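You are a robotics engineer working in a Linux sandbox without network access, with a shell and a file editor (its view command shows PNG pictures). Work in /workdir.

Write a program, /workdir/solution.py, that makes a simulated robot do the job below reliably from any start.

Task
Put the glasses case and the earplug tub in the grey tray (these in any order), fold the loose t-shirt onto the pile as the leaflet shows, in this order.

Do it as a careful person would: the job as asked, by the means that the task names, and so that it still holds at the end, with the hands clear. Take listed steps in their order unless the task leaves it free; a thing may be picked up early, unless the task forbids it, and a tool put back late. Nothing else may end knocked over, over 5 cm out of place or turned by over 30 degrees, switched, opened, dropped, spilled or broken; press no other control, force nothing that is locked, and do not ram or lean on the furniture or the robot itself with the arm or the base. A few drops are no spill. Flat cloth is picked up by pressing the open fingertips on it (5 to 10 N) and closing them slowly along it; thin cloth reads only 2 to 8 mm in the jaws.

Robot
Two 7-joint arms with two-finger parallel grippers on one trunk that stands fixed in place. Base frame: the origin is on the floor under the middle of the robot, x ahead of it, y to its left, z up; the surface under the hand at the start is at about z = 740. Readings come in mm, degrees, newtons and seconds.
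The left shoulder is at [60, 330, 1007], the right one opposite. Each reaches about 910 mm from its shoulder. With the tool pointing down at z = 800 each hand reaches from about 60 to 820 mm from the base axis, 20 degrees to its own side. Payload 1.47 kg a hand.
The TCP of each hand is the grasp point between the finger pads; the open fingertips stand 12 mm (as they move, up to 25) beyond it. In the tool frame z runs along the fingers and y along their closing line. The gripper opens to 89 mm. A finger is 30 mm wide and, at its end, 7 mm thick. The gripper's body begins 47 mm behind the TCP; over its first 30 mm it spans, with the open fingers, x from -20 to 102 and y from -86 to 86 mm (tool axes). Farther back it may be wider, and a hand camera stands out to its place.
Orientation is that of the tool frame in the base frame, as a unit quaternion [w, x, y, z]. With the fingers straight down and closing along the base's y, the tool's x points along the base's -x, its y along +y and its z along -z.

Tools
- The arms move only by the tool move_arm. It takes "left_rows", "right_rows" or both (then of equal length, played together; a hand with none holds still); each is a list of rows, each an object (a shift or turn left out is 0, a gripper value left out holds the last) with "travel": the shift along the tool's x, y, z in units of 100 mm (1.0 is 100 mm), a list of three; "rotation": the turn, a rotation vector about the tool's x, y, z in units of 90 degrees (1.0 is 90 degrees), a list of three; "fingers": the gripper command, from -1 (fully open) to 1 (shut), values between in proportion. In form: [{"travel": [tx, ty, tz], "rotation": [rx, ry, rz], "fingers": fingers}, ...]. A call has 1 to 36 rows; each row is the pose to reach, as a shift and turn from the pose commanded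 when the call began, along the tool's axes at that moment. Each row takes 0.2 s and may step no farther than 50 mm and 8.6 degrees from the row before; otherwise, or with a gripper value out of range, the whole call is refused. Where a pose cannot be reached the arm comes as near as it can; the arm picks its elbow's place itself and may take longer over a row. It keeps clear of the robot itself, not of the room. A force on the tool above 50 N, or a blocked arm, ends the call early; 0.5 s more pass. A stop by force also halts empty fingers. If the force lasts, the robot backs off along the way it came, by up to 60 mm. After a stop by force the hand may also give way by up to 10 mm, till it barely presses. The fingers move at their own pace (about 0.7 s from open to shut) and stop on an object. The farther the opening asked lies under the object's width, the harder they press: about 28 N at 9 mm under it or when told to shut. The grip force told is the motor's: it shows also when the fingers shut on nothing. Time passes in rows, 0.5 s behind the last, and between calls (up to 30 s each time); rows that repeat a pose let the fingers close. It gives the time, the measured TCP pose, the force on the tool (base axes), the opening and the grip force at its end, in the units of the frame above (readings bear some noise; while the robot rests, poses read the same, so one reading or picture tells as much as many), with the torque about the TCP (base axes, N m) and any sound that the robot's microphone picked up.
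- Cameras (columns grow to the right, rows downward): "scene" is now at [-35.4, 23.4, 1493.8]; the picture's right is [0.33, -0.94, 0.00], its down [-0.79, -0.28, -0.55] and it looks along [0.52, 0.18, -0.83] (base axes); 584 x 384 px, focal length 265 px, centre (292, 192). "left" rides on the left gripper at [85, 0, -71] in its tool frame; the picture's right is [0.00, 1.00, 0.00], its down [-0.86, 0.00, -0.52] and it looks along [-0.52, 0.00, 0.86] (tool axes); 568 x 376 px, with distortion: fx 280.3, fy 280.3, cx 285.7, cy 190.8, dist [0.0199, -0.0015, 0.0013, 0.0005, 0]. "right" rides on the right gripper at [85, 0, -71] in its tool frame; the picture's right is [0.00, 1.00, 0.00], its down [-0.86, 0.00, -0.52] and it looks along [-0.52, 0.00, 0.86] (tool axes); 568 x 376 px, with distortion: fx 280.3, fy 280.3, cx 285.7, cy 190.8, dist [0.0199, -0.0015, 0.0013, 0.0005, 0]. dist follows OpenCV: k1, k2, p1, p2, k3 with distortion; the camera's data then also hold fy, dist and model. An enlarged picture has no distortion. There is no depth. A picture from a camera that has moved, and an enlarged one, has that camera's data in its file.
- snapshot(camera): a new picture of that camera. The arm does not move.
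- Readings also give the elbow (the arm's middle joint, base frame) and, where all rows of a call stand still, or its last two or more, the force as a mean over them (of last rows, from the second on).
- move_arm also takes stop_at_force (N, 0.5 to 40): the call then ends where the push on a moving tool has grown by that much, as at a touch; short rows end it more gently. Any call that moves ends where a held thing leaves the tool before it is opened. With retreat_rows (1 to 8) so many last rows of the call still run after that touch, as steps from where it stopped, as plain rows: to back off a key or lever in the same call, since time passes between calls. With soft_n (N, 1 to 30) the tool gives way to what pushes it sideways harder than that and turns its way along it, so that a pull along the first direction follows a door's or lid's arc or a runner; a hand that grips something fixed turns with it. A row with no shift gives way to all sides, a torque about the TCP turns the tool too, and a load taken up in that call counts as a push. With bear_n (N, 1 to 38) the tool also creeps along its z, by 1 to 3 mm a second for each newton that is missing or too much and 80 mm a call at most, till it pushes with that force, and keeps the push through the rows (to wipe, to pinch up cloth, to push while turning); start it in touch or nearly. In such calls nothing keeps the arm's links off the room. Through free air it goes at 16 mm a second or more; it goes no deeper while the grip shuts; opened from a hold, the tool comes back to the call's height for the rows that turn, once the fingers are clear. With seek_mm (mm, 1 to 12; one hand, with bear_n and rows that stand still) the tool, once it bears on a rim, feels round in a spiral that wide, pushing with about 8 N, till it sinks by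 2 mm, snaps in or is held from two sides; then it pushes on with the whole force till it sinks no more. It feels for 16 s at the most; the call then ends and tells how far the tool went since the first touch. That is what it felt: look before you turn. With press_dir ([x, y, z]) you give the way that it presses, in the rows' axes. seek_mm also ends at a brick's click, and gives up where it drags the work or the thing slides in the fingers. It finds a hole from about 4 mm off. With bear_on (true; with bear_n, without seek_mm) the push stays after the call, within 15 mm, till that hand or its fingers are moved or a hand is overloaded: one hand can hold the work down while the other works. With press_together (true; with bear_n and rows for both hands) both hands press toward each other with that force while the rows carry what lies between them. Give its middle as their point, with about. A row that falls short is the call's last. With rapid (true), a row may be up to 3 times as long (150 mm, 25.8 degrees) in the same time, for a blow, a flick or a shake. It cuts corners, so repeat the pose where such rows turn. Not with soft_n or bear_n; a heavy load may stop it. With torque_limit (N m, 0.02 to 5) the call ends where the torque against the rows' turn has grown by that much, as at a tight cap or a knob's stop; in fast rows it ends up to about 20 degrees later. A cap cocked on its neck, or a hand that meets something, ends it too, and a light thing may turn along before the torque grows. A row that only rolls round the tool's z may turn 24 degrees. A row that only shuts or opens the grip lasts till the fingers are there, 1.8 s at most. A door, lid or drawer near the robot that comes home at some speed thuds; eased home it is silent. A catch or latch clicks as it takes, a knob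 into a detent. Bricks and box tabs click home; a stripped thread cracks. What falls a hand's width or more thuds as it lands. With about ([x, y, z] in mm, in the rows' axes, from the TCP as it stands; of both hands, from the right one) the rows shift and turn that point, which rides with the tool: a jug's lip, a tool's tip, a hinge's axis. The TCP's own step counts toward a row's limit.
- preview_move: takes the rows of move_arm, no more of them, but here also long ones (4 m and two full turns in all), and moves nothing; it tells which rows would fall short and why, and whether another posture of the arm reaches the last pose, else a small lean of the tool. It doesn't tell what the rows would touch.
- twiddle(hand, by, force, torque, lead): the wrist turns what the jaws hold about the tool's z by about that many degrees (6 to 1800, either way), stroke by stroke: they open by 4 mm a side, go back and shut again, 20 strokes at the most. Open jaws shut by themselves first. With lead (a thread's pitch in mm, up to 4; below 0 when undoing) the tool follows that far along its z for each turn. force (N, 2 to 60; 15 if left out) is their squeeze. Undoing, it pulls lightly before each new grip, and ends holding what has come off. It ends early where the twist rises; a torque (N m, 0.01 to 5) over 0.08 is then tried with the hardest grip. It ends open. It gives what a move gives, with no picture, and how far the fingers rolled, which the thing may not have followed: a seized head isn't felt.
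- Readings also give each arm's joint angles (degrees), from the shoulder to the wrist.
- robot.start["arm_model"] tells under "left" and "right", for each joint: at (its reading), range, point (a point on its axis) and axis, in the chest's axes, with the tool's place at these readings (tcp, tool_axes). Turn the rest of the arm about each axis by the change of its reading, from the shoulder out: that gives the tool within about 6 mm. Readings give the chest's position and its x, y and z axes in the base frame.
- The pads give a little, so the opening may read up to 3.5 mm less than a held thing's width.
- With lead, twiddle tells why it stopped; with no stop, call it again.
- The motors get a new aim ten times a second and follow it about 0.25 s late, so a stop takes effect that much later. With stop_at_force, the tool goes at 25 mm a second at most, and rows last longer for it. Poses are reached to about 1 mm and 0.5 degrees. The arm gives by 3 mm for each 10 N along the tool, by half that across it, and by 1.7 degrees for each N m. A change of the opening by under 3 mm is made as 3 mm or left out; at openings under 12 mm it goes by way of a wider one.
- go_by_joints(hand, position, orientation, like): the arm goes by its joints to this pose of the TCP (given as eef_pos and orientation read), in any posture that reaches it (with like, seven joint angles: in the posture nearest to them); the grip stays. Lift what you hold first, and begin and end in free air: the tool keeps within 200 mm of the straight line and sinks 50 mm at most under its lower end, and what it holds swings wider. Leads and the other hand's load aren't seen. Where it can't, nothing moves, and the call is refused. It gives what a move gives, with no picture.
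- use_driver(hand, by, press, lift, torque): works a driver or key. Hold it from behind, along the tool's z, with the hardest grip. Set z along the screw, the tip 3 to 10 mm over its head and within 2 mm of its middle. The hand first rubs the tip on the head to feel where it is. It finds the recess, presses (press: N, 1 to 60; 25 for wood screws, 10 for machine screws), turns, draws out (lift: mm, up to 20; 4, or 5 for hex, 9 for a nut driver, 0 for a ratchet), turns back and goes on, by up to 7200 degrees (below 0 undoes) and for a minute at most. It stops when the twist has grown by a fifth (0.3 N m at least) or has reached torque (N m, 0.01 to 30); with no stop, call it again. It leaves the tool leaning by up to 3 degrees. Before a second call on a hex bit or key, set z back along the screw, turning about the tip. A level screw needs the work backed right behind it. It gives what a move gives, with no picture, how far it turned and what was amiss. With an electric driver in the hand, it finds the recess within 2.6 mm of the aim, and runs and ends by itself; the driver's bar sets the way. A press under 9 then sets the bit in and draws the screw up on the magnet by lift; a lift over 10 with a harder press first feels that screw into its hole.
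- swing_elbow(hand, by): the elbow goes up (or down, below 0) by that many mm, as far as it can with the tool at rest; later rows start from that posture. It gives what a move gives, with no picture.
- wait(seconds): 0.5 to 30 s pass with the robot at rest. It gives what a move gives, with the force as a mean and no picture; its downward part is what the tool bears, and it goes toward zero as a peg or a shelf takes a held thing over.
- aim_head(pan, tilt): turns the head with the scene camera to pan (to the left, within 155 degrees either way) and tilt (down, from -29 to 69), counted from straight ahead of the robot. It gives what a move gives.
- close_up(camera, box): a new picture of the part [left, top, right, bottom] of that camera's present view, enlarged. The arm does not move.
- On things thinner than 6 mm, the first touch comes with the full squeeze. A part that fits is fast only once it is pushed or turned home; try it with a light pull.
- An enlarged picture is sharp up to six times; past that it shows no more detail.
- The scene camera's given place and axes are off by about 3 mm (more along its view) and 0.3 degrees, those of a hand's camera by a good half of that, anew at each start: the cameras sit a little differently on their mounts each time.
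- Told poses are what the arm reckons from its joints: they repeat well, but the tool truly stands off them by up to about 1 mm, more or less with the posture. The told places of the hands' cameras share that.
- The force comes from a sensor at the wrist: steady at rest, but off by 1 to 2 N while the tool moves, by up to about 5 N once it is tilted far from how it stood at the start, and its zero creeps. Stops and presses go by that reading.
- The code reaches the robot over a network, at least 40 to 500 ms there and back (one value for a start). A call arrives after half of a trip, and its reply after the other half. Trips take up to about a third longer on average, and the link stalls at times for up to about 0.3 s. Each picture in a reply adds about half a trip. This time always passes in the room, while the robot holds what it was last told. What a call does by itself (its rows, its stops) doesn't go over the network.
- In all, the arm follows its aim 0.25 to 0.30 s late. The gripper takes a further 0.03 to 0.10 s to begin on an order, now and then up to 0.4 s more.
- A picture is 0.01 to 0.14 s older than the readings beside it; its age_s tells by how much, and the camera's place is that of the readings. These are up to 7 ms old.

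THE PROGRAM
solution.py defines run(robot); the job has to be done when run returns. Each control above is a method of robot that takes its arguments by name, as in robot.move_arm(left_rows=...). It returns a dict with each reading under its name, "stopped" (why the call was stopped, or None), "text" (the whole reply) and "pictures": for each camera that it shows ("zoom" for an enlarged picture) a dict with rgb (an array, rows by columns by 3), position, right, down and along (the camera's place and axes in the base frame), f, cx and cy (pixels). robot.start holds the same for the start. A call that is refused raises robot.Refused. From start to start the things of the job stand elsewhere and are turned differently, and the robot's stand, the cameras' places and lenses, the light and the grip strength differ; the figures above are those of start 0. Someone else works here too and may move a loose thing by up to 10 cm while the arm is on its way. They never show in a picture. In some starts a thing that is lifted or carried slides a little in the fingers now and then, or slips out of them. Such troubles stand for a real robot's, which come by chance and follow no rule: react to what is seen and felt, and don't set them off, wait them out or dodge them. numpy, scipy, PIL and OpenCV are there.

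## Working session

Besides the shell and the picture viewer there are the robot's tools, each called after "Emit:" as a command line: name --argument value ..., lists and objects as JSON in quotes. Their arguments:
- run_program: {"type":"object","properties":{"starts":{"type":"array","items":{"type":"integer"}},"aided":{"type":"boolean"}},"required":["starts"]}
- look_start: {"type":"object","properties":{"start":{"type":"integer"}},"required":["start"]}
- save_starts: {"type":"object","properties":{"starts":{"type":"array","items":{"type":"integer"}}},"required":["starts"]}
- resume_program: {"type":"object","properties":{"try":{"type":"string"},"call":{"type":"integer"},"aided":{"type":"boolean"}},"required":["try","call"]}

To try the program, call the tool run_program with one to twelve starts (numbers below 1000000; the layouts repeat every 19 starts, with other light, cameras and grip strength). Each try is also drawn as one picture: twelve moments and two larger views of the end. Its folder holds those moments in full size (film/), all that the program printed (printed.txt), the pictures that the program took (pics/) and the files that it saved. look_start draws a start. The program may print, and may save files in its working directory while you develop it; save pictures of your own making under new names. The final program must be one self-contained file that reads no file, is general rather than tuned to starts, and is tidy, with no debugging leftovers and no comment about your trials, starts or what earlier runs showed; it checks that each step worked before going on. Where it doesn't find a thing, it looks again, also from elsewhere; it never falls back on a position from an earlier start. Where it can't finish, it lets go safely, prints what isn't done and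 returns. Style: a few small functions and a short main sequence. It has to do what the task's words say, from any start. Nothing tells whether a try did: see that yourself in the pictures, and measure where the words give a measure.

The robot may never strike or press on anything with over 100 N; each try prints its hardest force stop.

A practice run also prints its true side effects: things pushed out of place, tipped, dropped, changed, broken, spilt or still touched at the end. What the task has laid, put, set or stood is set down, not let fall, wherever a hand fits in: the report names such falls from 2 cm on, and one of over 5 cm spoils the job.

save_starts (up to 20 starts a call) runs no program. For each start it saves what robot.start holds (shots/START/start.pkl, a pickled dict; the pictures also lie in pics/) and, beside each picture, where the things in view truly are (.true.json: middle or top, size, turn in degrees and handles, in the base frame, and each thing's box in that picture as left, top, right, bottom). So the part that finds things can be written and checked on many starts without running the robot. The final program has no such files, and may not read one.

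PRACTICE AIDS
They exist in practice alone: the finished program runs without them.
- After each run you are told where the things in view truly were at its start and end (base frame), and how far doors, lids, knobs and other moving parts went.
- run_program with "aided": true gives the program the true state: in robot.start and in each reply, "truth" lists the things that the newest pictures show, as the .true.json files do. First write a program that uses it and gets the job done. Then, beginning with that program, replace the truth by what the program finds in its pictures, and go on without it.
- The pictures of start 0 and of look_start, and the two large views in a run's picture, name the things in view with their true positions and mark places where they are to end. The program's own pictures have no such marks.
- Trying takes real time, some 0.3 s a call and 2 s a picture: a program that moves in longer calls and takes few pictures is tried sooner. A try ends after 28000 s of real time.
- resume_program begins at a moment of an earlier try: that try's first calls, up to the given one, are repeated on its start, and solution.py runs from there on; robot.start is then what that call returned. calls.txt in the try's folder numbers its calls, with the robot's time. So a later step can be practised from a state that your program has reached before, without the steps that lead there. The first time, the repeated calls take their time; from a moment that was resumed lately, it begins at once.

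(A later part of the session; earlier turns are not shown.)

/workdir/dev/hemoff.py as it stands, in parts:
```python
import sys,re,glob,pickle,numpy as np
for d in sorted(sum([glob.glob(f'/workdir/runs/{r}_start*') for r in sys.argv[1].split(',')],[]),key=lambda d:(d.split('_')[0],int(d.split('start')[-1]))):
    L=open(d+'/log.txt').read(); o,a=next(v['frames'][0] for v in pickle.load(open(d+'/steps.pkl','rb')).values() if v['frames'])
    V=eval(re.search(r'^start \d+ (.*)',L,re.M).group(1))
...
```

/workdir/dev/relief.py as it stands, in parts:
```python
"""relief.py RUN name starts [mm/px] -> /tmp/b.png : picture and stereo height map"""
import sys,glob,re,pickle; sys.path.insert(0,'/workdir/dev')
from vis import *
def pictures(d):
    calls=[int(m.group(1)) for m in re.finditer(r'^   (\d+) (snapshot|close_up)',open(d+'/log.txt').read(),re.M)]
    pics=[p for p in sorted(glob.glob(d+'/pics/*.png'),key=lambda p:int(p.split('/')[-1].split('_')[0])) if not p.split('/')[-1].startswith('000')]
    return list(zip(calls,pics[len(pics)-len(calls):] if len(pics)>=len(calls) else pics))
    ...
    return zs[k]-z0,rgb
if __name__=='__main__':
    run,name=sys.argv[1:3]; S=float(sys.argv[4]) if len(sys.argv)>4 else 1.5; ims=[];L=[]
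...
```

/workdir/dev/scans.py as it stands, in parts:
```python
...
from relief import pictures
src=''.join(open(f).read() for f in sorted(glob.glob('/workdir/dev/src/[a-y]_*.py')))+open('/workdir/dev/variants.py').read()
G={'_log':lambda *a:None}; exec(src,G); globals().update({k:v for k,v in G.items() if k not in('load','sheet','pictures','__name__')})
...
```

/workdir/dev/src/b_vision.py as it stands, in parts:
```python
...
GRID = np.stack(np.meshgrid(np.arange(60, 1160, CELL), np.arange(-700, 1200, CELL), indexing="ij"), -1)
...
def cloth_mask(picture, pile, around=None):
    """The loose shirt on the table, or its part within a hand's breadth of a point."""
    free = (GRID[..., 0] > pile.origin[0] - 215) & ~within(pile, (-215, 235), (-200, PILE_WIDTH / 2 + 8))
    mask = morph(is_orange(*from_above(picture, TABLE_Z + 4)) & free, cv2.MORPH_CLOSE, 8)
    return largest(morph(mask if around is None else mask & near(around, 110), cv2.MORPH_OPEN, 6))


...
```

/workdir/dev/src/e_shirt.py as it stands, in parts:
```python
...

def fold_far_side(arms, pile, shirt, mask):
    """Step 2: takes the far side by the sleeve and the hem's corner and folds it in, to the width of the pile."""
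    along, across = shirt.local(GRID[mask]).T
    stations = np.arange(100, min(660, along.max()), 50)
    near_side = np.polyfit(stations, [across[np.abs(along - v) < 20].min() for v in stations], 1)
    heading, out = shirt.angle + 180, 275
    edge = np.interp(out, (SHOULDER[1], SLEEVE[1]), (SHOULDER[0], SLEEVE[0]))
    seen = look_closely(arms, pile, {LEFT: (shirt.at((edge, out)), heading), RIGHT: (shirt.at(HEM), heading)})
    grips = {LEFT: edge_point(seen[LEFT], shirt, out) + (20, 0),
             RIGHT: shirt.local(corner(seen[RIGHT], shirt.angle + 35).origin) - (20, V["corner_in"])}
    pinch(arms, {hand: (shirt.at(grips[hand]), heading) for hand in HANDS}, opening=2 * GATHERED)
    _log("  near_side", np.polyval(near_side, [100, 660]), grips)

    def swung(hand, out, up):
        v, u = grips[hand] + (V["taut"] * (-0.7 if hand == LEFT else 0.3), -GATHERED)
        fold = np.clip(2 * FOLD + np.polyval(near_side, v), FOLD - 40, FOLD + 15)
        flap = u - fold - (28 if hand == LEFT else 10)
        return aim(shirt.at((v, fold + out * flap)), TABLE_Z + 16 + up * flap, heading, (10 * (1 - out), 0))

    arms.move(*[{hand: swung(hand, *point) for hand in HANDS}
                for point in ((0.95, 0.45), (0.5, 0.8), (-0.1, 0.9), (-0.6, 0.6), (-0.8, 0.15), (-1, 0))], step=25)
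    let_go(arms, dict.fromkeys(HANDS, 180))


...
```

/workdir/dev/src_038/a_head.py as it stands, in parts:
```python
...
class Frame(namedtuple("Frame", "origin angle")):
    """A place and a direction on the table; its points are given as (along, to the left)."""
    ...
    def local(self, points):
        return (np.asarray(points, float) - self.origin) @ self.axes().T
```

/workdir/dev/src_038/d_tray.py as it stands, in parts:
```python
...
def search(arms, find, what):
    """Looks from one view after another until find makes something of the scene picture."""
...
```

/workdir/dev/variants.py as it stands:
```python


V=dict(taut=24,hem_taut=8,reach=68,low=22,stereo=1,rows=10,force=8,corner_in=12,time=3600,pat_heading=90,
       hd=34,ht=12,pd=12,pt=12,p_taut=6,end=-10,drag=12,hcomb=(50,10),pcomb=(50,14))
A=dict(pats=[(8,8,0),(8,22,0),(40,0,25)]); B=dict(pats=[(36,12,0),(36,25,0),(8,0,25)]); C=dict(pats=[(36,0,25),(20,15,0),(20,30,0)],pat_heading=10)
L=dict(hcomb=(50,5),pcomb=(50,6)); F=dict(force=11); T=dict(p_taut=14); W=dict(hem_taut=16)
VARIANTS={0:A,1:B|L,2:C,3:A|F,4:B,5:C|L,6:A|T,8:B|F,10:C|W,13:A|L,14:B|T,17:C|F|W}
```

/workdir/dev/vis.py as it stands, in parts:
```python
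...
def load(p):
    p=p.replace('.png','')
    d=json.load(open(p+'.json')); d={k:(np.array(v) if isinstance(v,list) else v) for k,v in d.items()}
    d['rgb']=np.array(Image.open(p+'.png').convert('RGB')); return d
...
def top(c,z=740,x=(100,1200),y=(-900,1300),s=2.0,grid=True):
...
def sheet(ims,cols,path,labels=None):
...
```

View /tmp/a.png

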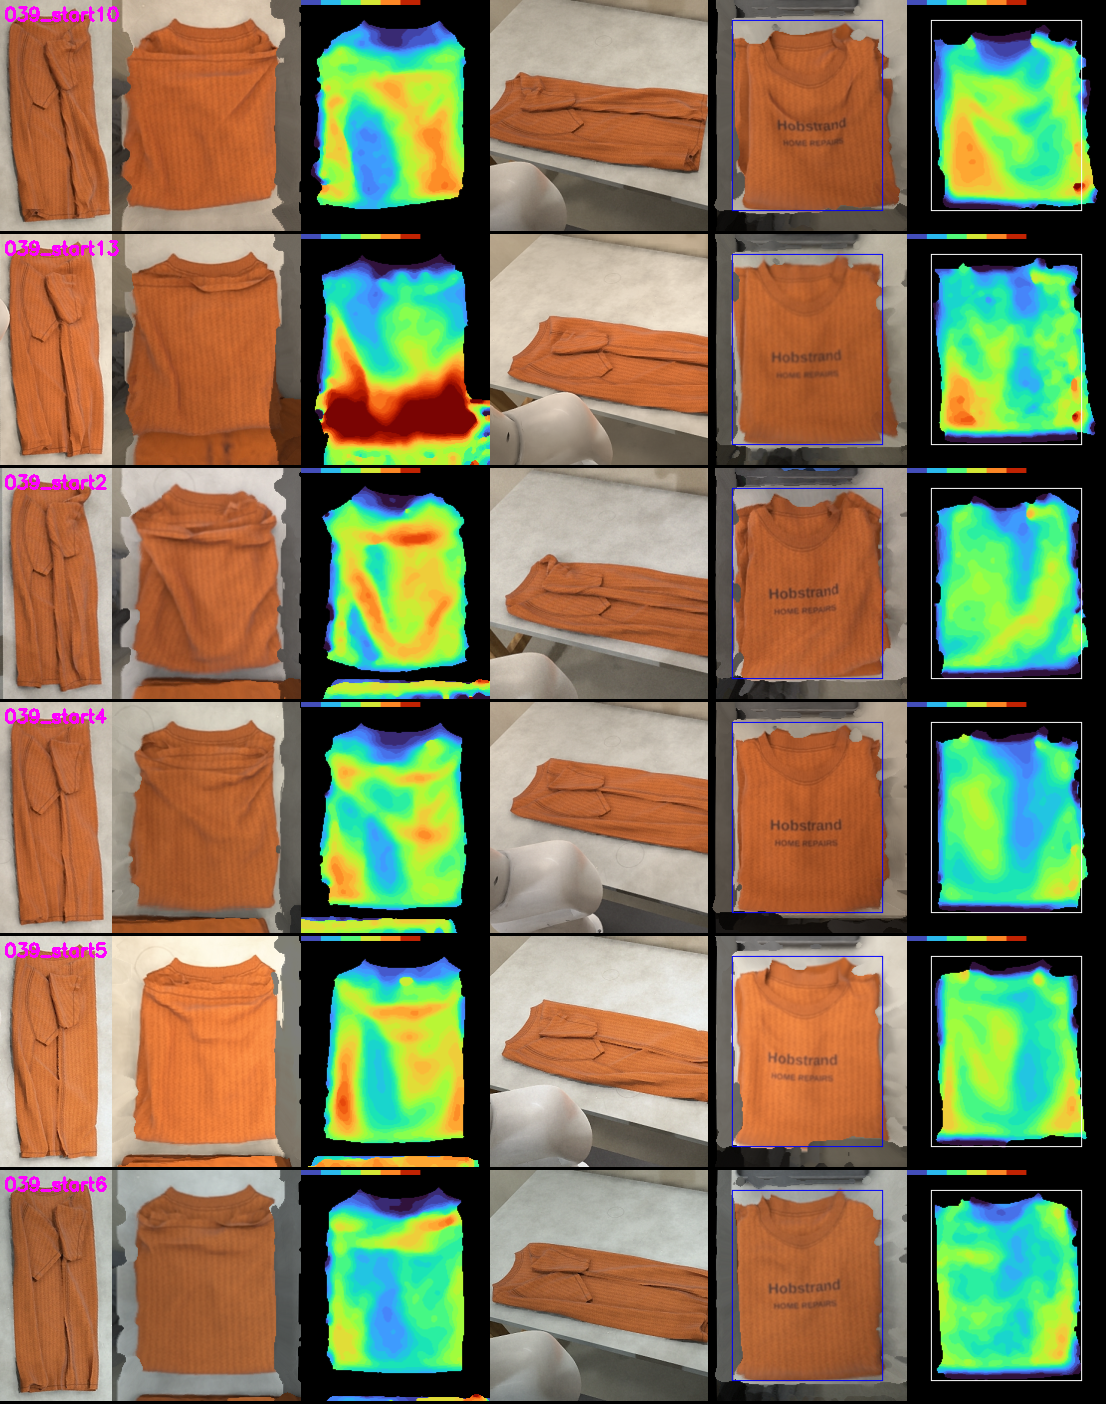

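```bash
cd /workdir; cat > dev/strips.py <<'EOF'
import sys,re,time,glob,pickle; sys.path.insert(0,'/workdir/dev')
import numpy as np, cv2
from vis import load, sheet, top
from relief import pictures
src=''.join(open(f).read() for f in sorted(glob.glob('/workdir/dev/src/[a-y]_*.py')))+open('/workdir/dev/variants.py').read()
G={'_log':lambda *a:None}; exec(src,G); globals().update({k:v for k,v in G.items() if k not in('load','sheet','pictures','__name__')})
ims=[];L=[]
for d in sorted(sum([glob.glob(f'/workdir/runs/{r}_start*') for r in sys.argv[1].split(',')],[]),key=lambda d:(d.split('_')[0],int(d.split('start')[-1]))):
    log=open(d+'/log.txt').read(); P=pictures(d); S=pickle.load(open(d+'/steps.pkl','rb'))
    o,a=next(v['frames'][0] for v in S.values() if v['frames']); pile=Frame(np.array(o),a)
    for k,v in S.items():
        at=int(k.split('@')[1])
        if k.startswith('fold_far_side'):
            shirt=Frame(np.array(v['frames'][1][0]),v['frames'][1][1]); Z0=[p for c,p in P if c<=at and 'zoom' in p][-1]; Z1=[p for c,p in P if c>at and 'zoom' in p]
            if not Z1: continue
            out=d.split('/')[-1]+f' at {shirt.origin.round()} {shirt.angle:.0f}'
            for z in (Z0,Z1[0]):
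                al,ac=shirt.local(GRID[cloth_mask(load(z),pile)]).T; st=(70,200,360,520,650)
                try:
                    n=np.array([ac[np.abs(al-v)<12].min() for v in st]); f=np.array([ac[np.abs(al-v)<12].max() for v in st])
                except ValueError: continue
                out+=f' near {n.round().astype(int)}' if z==Z0 else f' far {f.round().astype(int)} w {(f-n).round().astype(int)}'
            m=re.search(r'sides\': (\[.*?\])',log[log.index(f'> fold_far_side @{at}'):]); print(out,m.group(1) if m else '')
            for z in (Z0,Z1[0]): ims.append(top(load(z),z=744,x=(shirt.origin[0]-200,shirt.origin[0]+(400 if z==Z0 else 200)),y=(shirt.origin[1]-730,shirt.origin[1]+30),s=2.6,grid=False))
            b=ims.pop(); ims[-1]=np.vstack([ims[-1],b]); L.append(d.split('/')[-1])
sheet(ims,6,'/tmp/a.png',L)
EOF
python3 dev/strips.py 038; python3 dev/strips.py 039
```

```text
038_start0 at [455. 774.] -87 near [-125 -126 -127 -130 -135] far [140 142 152 150 135] w [260 264 273 273 258] 
038_start1 at [464. 749.] -86 near [-143 -144 -153 -153 -161] far [124 128 133 128 121] w [263 267 282 279 279] 
038_start2 at [496. 685.] -88 near [-129 -128 -132 -124 -127] far [118 126 131 127 110] w [237 248 257 246 231] 
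038_start3 at [449. 750.] -85 near [-134 -143 -155 -159 -164] far [121 117 119 116 112] w [248 257 274 279 282] 
038_start4 at [437. 734.] -86 near [-121 -118 -123 -128 -135] far [146 144 145 143 128] w [257 256 262 264 254] 
038_start6 at [463. 732.] -87 near [-134 -132 -138 -139 -145] far [131 127 132 127 116] w [257 257 267 264 255] 
038_start10 at [471. 731.] -86 near [-138 -142 -146 -152 -155] 
038_start13 at [410. 809.] -87 far [162 164 179 184  31] w [233 250 276 277  12] 
038_start17 at [451. 792.] -87 near [-142 -150 -155 -161 -156] far [112 104  90  85  69] w [241 252 254 251 226] 
039_start0 at [458. 796.] -89 near [-133 -135 -137 -130 -119] far [133 133 137 143 137] w [258 266 272 268 248] [-144.0, 134.0]
039_start1 at [463. 755.] -85 near [-146 -154 -164 -168 -171] far [117 115 116 107  96] w [259 270 279 275 264] [-140.0, 136.0]
039_start2 at [502. 692.] -85 near [-138 -150 -158 -161 -166] far [119 102 113 101  98] w [254 256 271 267 271] [-156.0, 134.0]
039_start3 at [454. 743.] -86 near [-138 -141 -147 -151 -156] far [125 124 122 116 101] w [259 261 268 268 257] [-138.0, 132.0]
039_start4 at [441. 733.] -86 near [-130 -133 -139 -142 -145] far [134 135 139 138 133] w [255 262 273 273 270] [-154.0, 134.0]
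039_start5 at [456. 747.] -85 near [-135 -147 -158 -163 -162] far [130 122 114 100  86] w [257 271 273 265 246] [-152.0, 138.0]
039_start6 at [466. 731.] -87 near [-129 -127 -135 -139 -134] far [134 138 139 130 125] w [257 261 271 265 251] [-140.0, 138.0]
039_start8 at [466. 736.] -86 near [-143 -145 -155 -154 -157] far [125 125 127 128 117] w [264 272 282 279 267] [-148.0, 134.0]
039_start8 at [429. 738.] -84 near [-131 -143 -155 -161 -157] far [134 131 124 116 108] w [261 252 274 269 251] [-138.0, 134.0]
039_start10 at [481. 731.] -86 near [-148 -154 -158 -152 -151] far [112 114 115 141 142] w [260 271 275 292 285] [-170.0, 138.0]
039_start13 at [480. 778.] -87 near [-148 -155 -160 -157 -151] far [112 118 121 128 120] w [264 279 285 284 267] [-166.0, 136.0]
039_start14 at [454. 770.] -89 near [-137 -142 -139 -133 -129] far [117 122 129 132 123] w [254 264 268 262 246] [-138.0, 136.0]
039_start17 at [425. 769.] -85 near [-123 -136 -150 -157 -165] far [132 119 116 108 100] w [249 252 262 262 262] [-136.0, 138.0]
```

View /tmp/a.png

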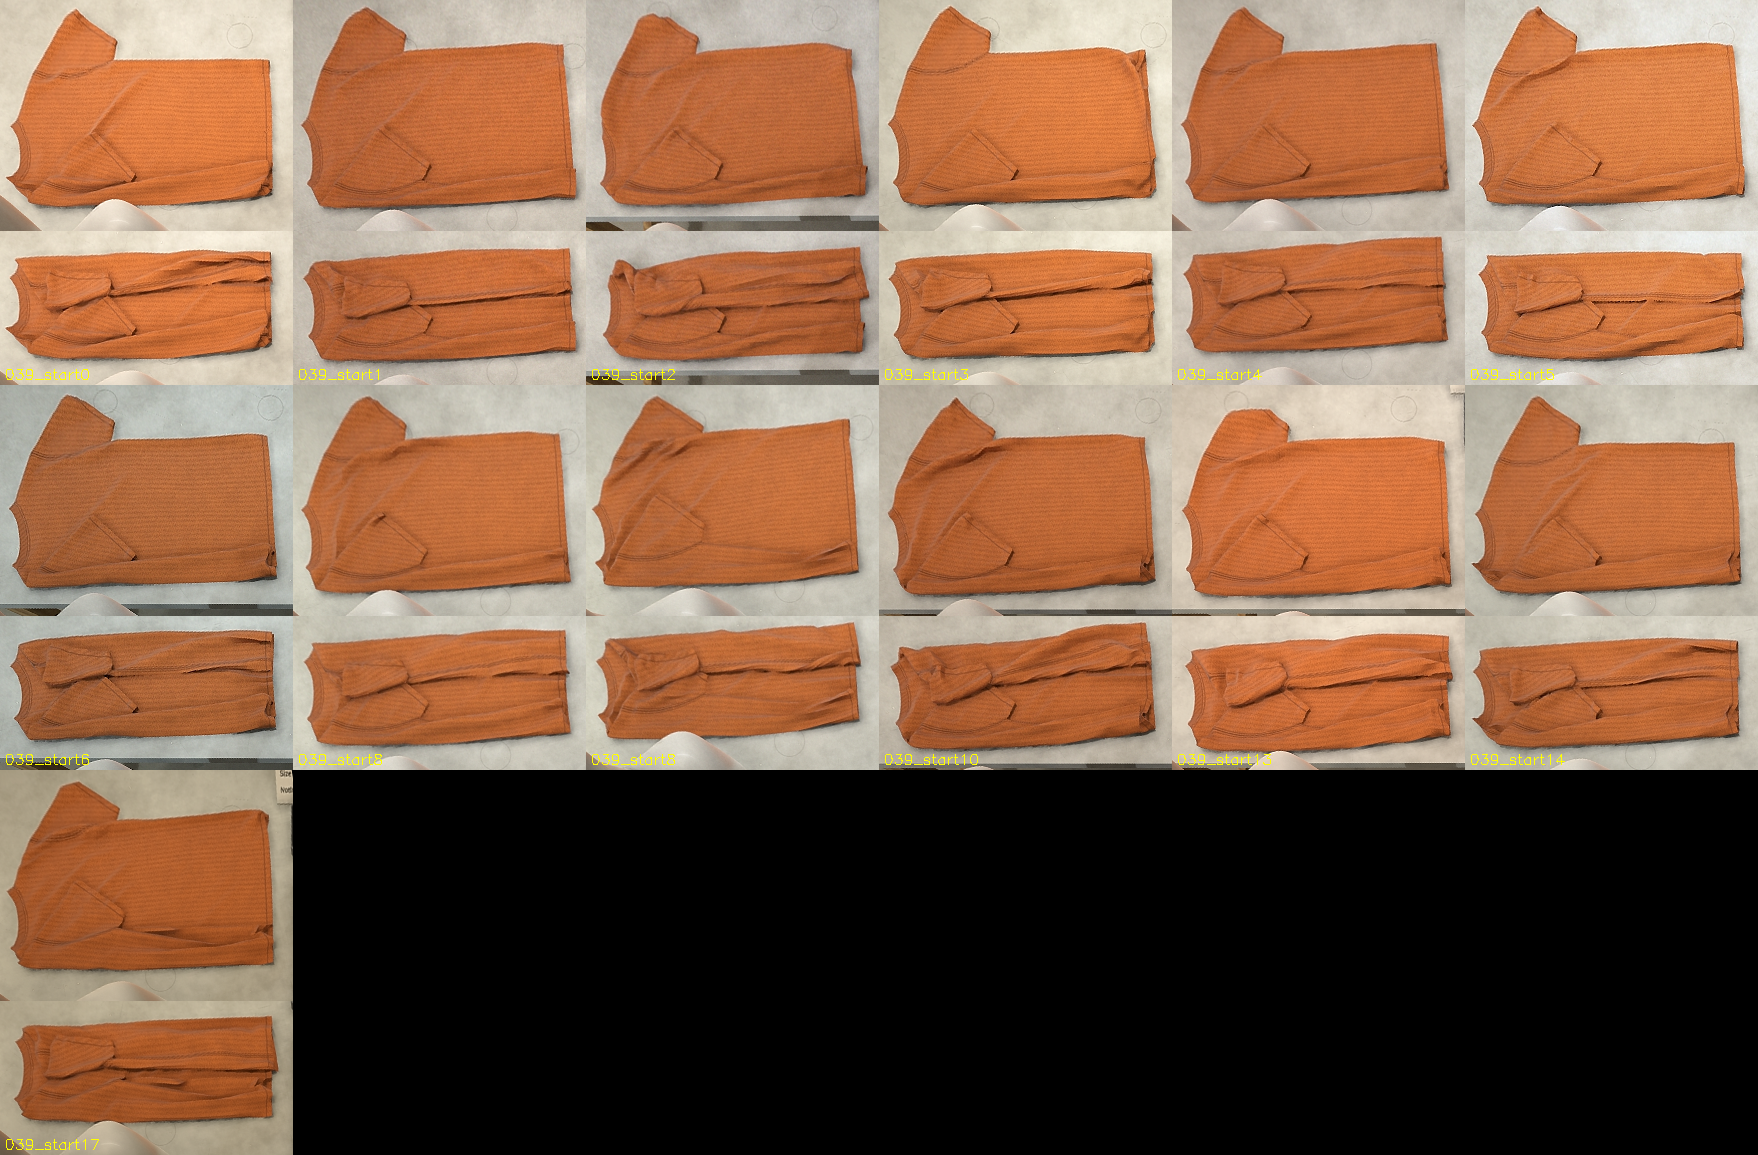

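```bash
cd /workdir; cat > dev/hires.py <<'EOF'
"""hires.py run_start:scan,... -> /tmp/a.png"""
import sys,re,time,glob,pickle; sys.path.insert(0,'/workdir/dev')
import numpy as np, cv2
from vis import load, sheet, top
from relief import pictures
ims=[];L=[]
for a in sys.argv[1].split(','):
    r,k,z=a.split(':'); d=f'/workdir/runs/{r}'; log=open(d+'/log.txt').read(); P=pictures(d)
    o,an=next(v['frames'][0] for v in pickle.load(open(d+'/steps.pkl','rb')).values() if v['frames'])
    at=int(re.findall(r'stereo pile (\d+)',log)[int(k)]); cs=[load(p) for c,p in P if c>at][:4]; S=0.8
    ta=top(cs[0],z=779+min(float(z),8),x=(o[0]-220,o[0]+220),y=(o[1]-180,o[1]+180),s=S,grid=False); tb=top(cs[3],z=779+min(float(z),13),x=(o[0]-220,o[0]+220),y=(o[1]-180,o[1]+180),s=S,grid=False)
    im=np.ascontiguousarray(np.vstack([ta[:200],tb[200:]])); im=np.clip(im*(200/np.percentile(im[...,0],60)),0,255).astype(np.uint8)
    for x in (-190,-180,-170,-160,160,170,180,190):
        y=int((220-x)/S)
        for c in (60,215,370): cv2.line(im,(c,y),(c+(30 if abs(x)==180 else 12),y),(0,0,255),1)
    ims.append(im); L.append(a)
sheet(ims,4,'/tmp/a.png',L)
EOF
python3 dev/hires.py 039_start17:0:-3,039_start0:3:15,039_start6:3:15,039_start14:3:15,038_start5:0:-3,039_start3:3:15,039_start5:3:15,039_start8:3:15
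```

```text
(no output)
```

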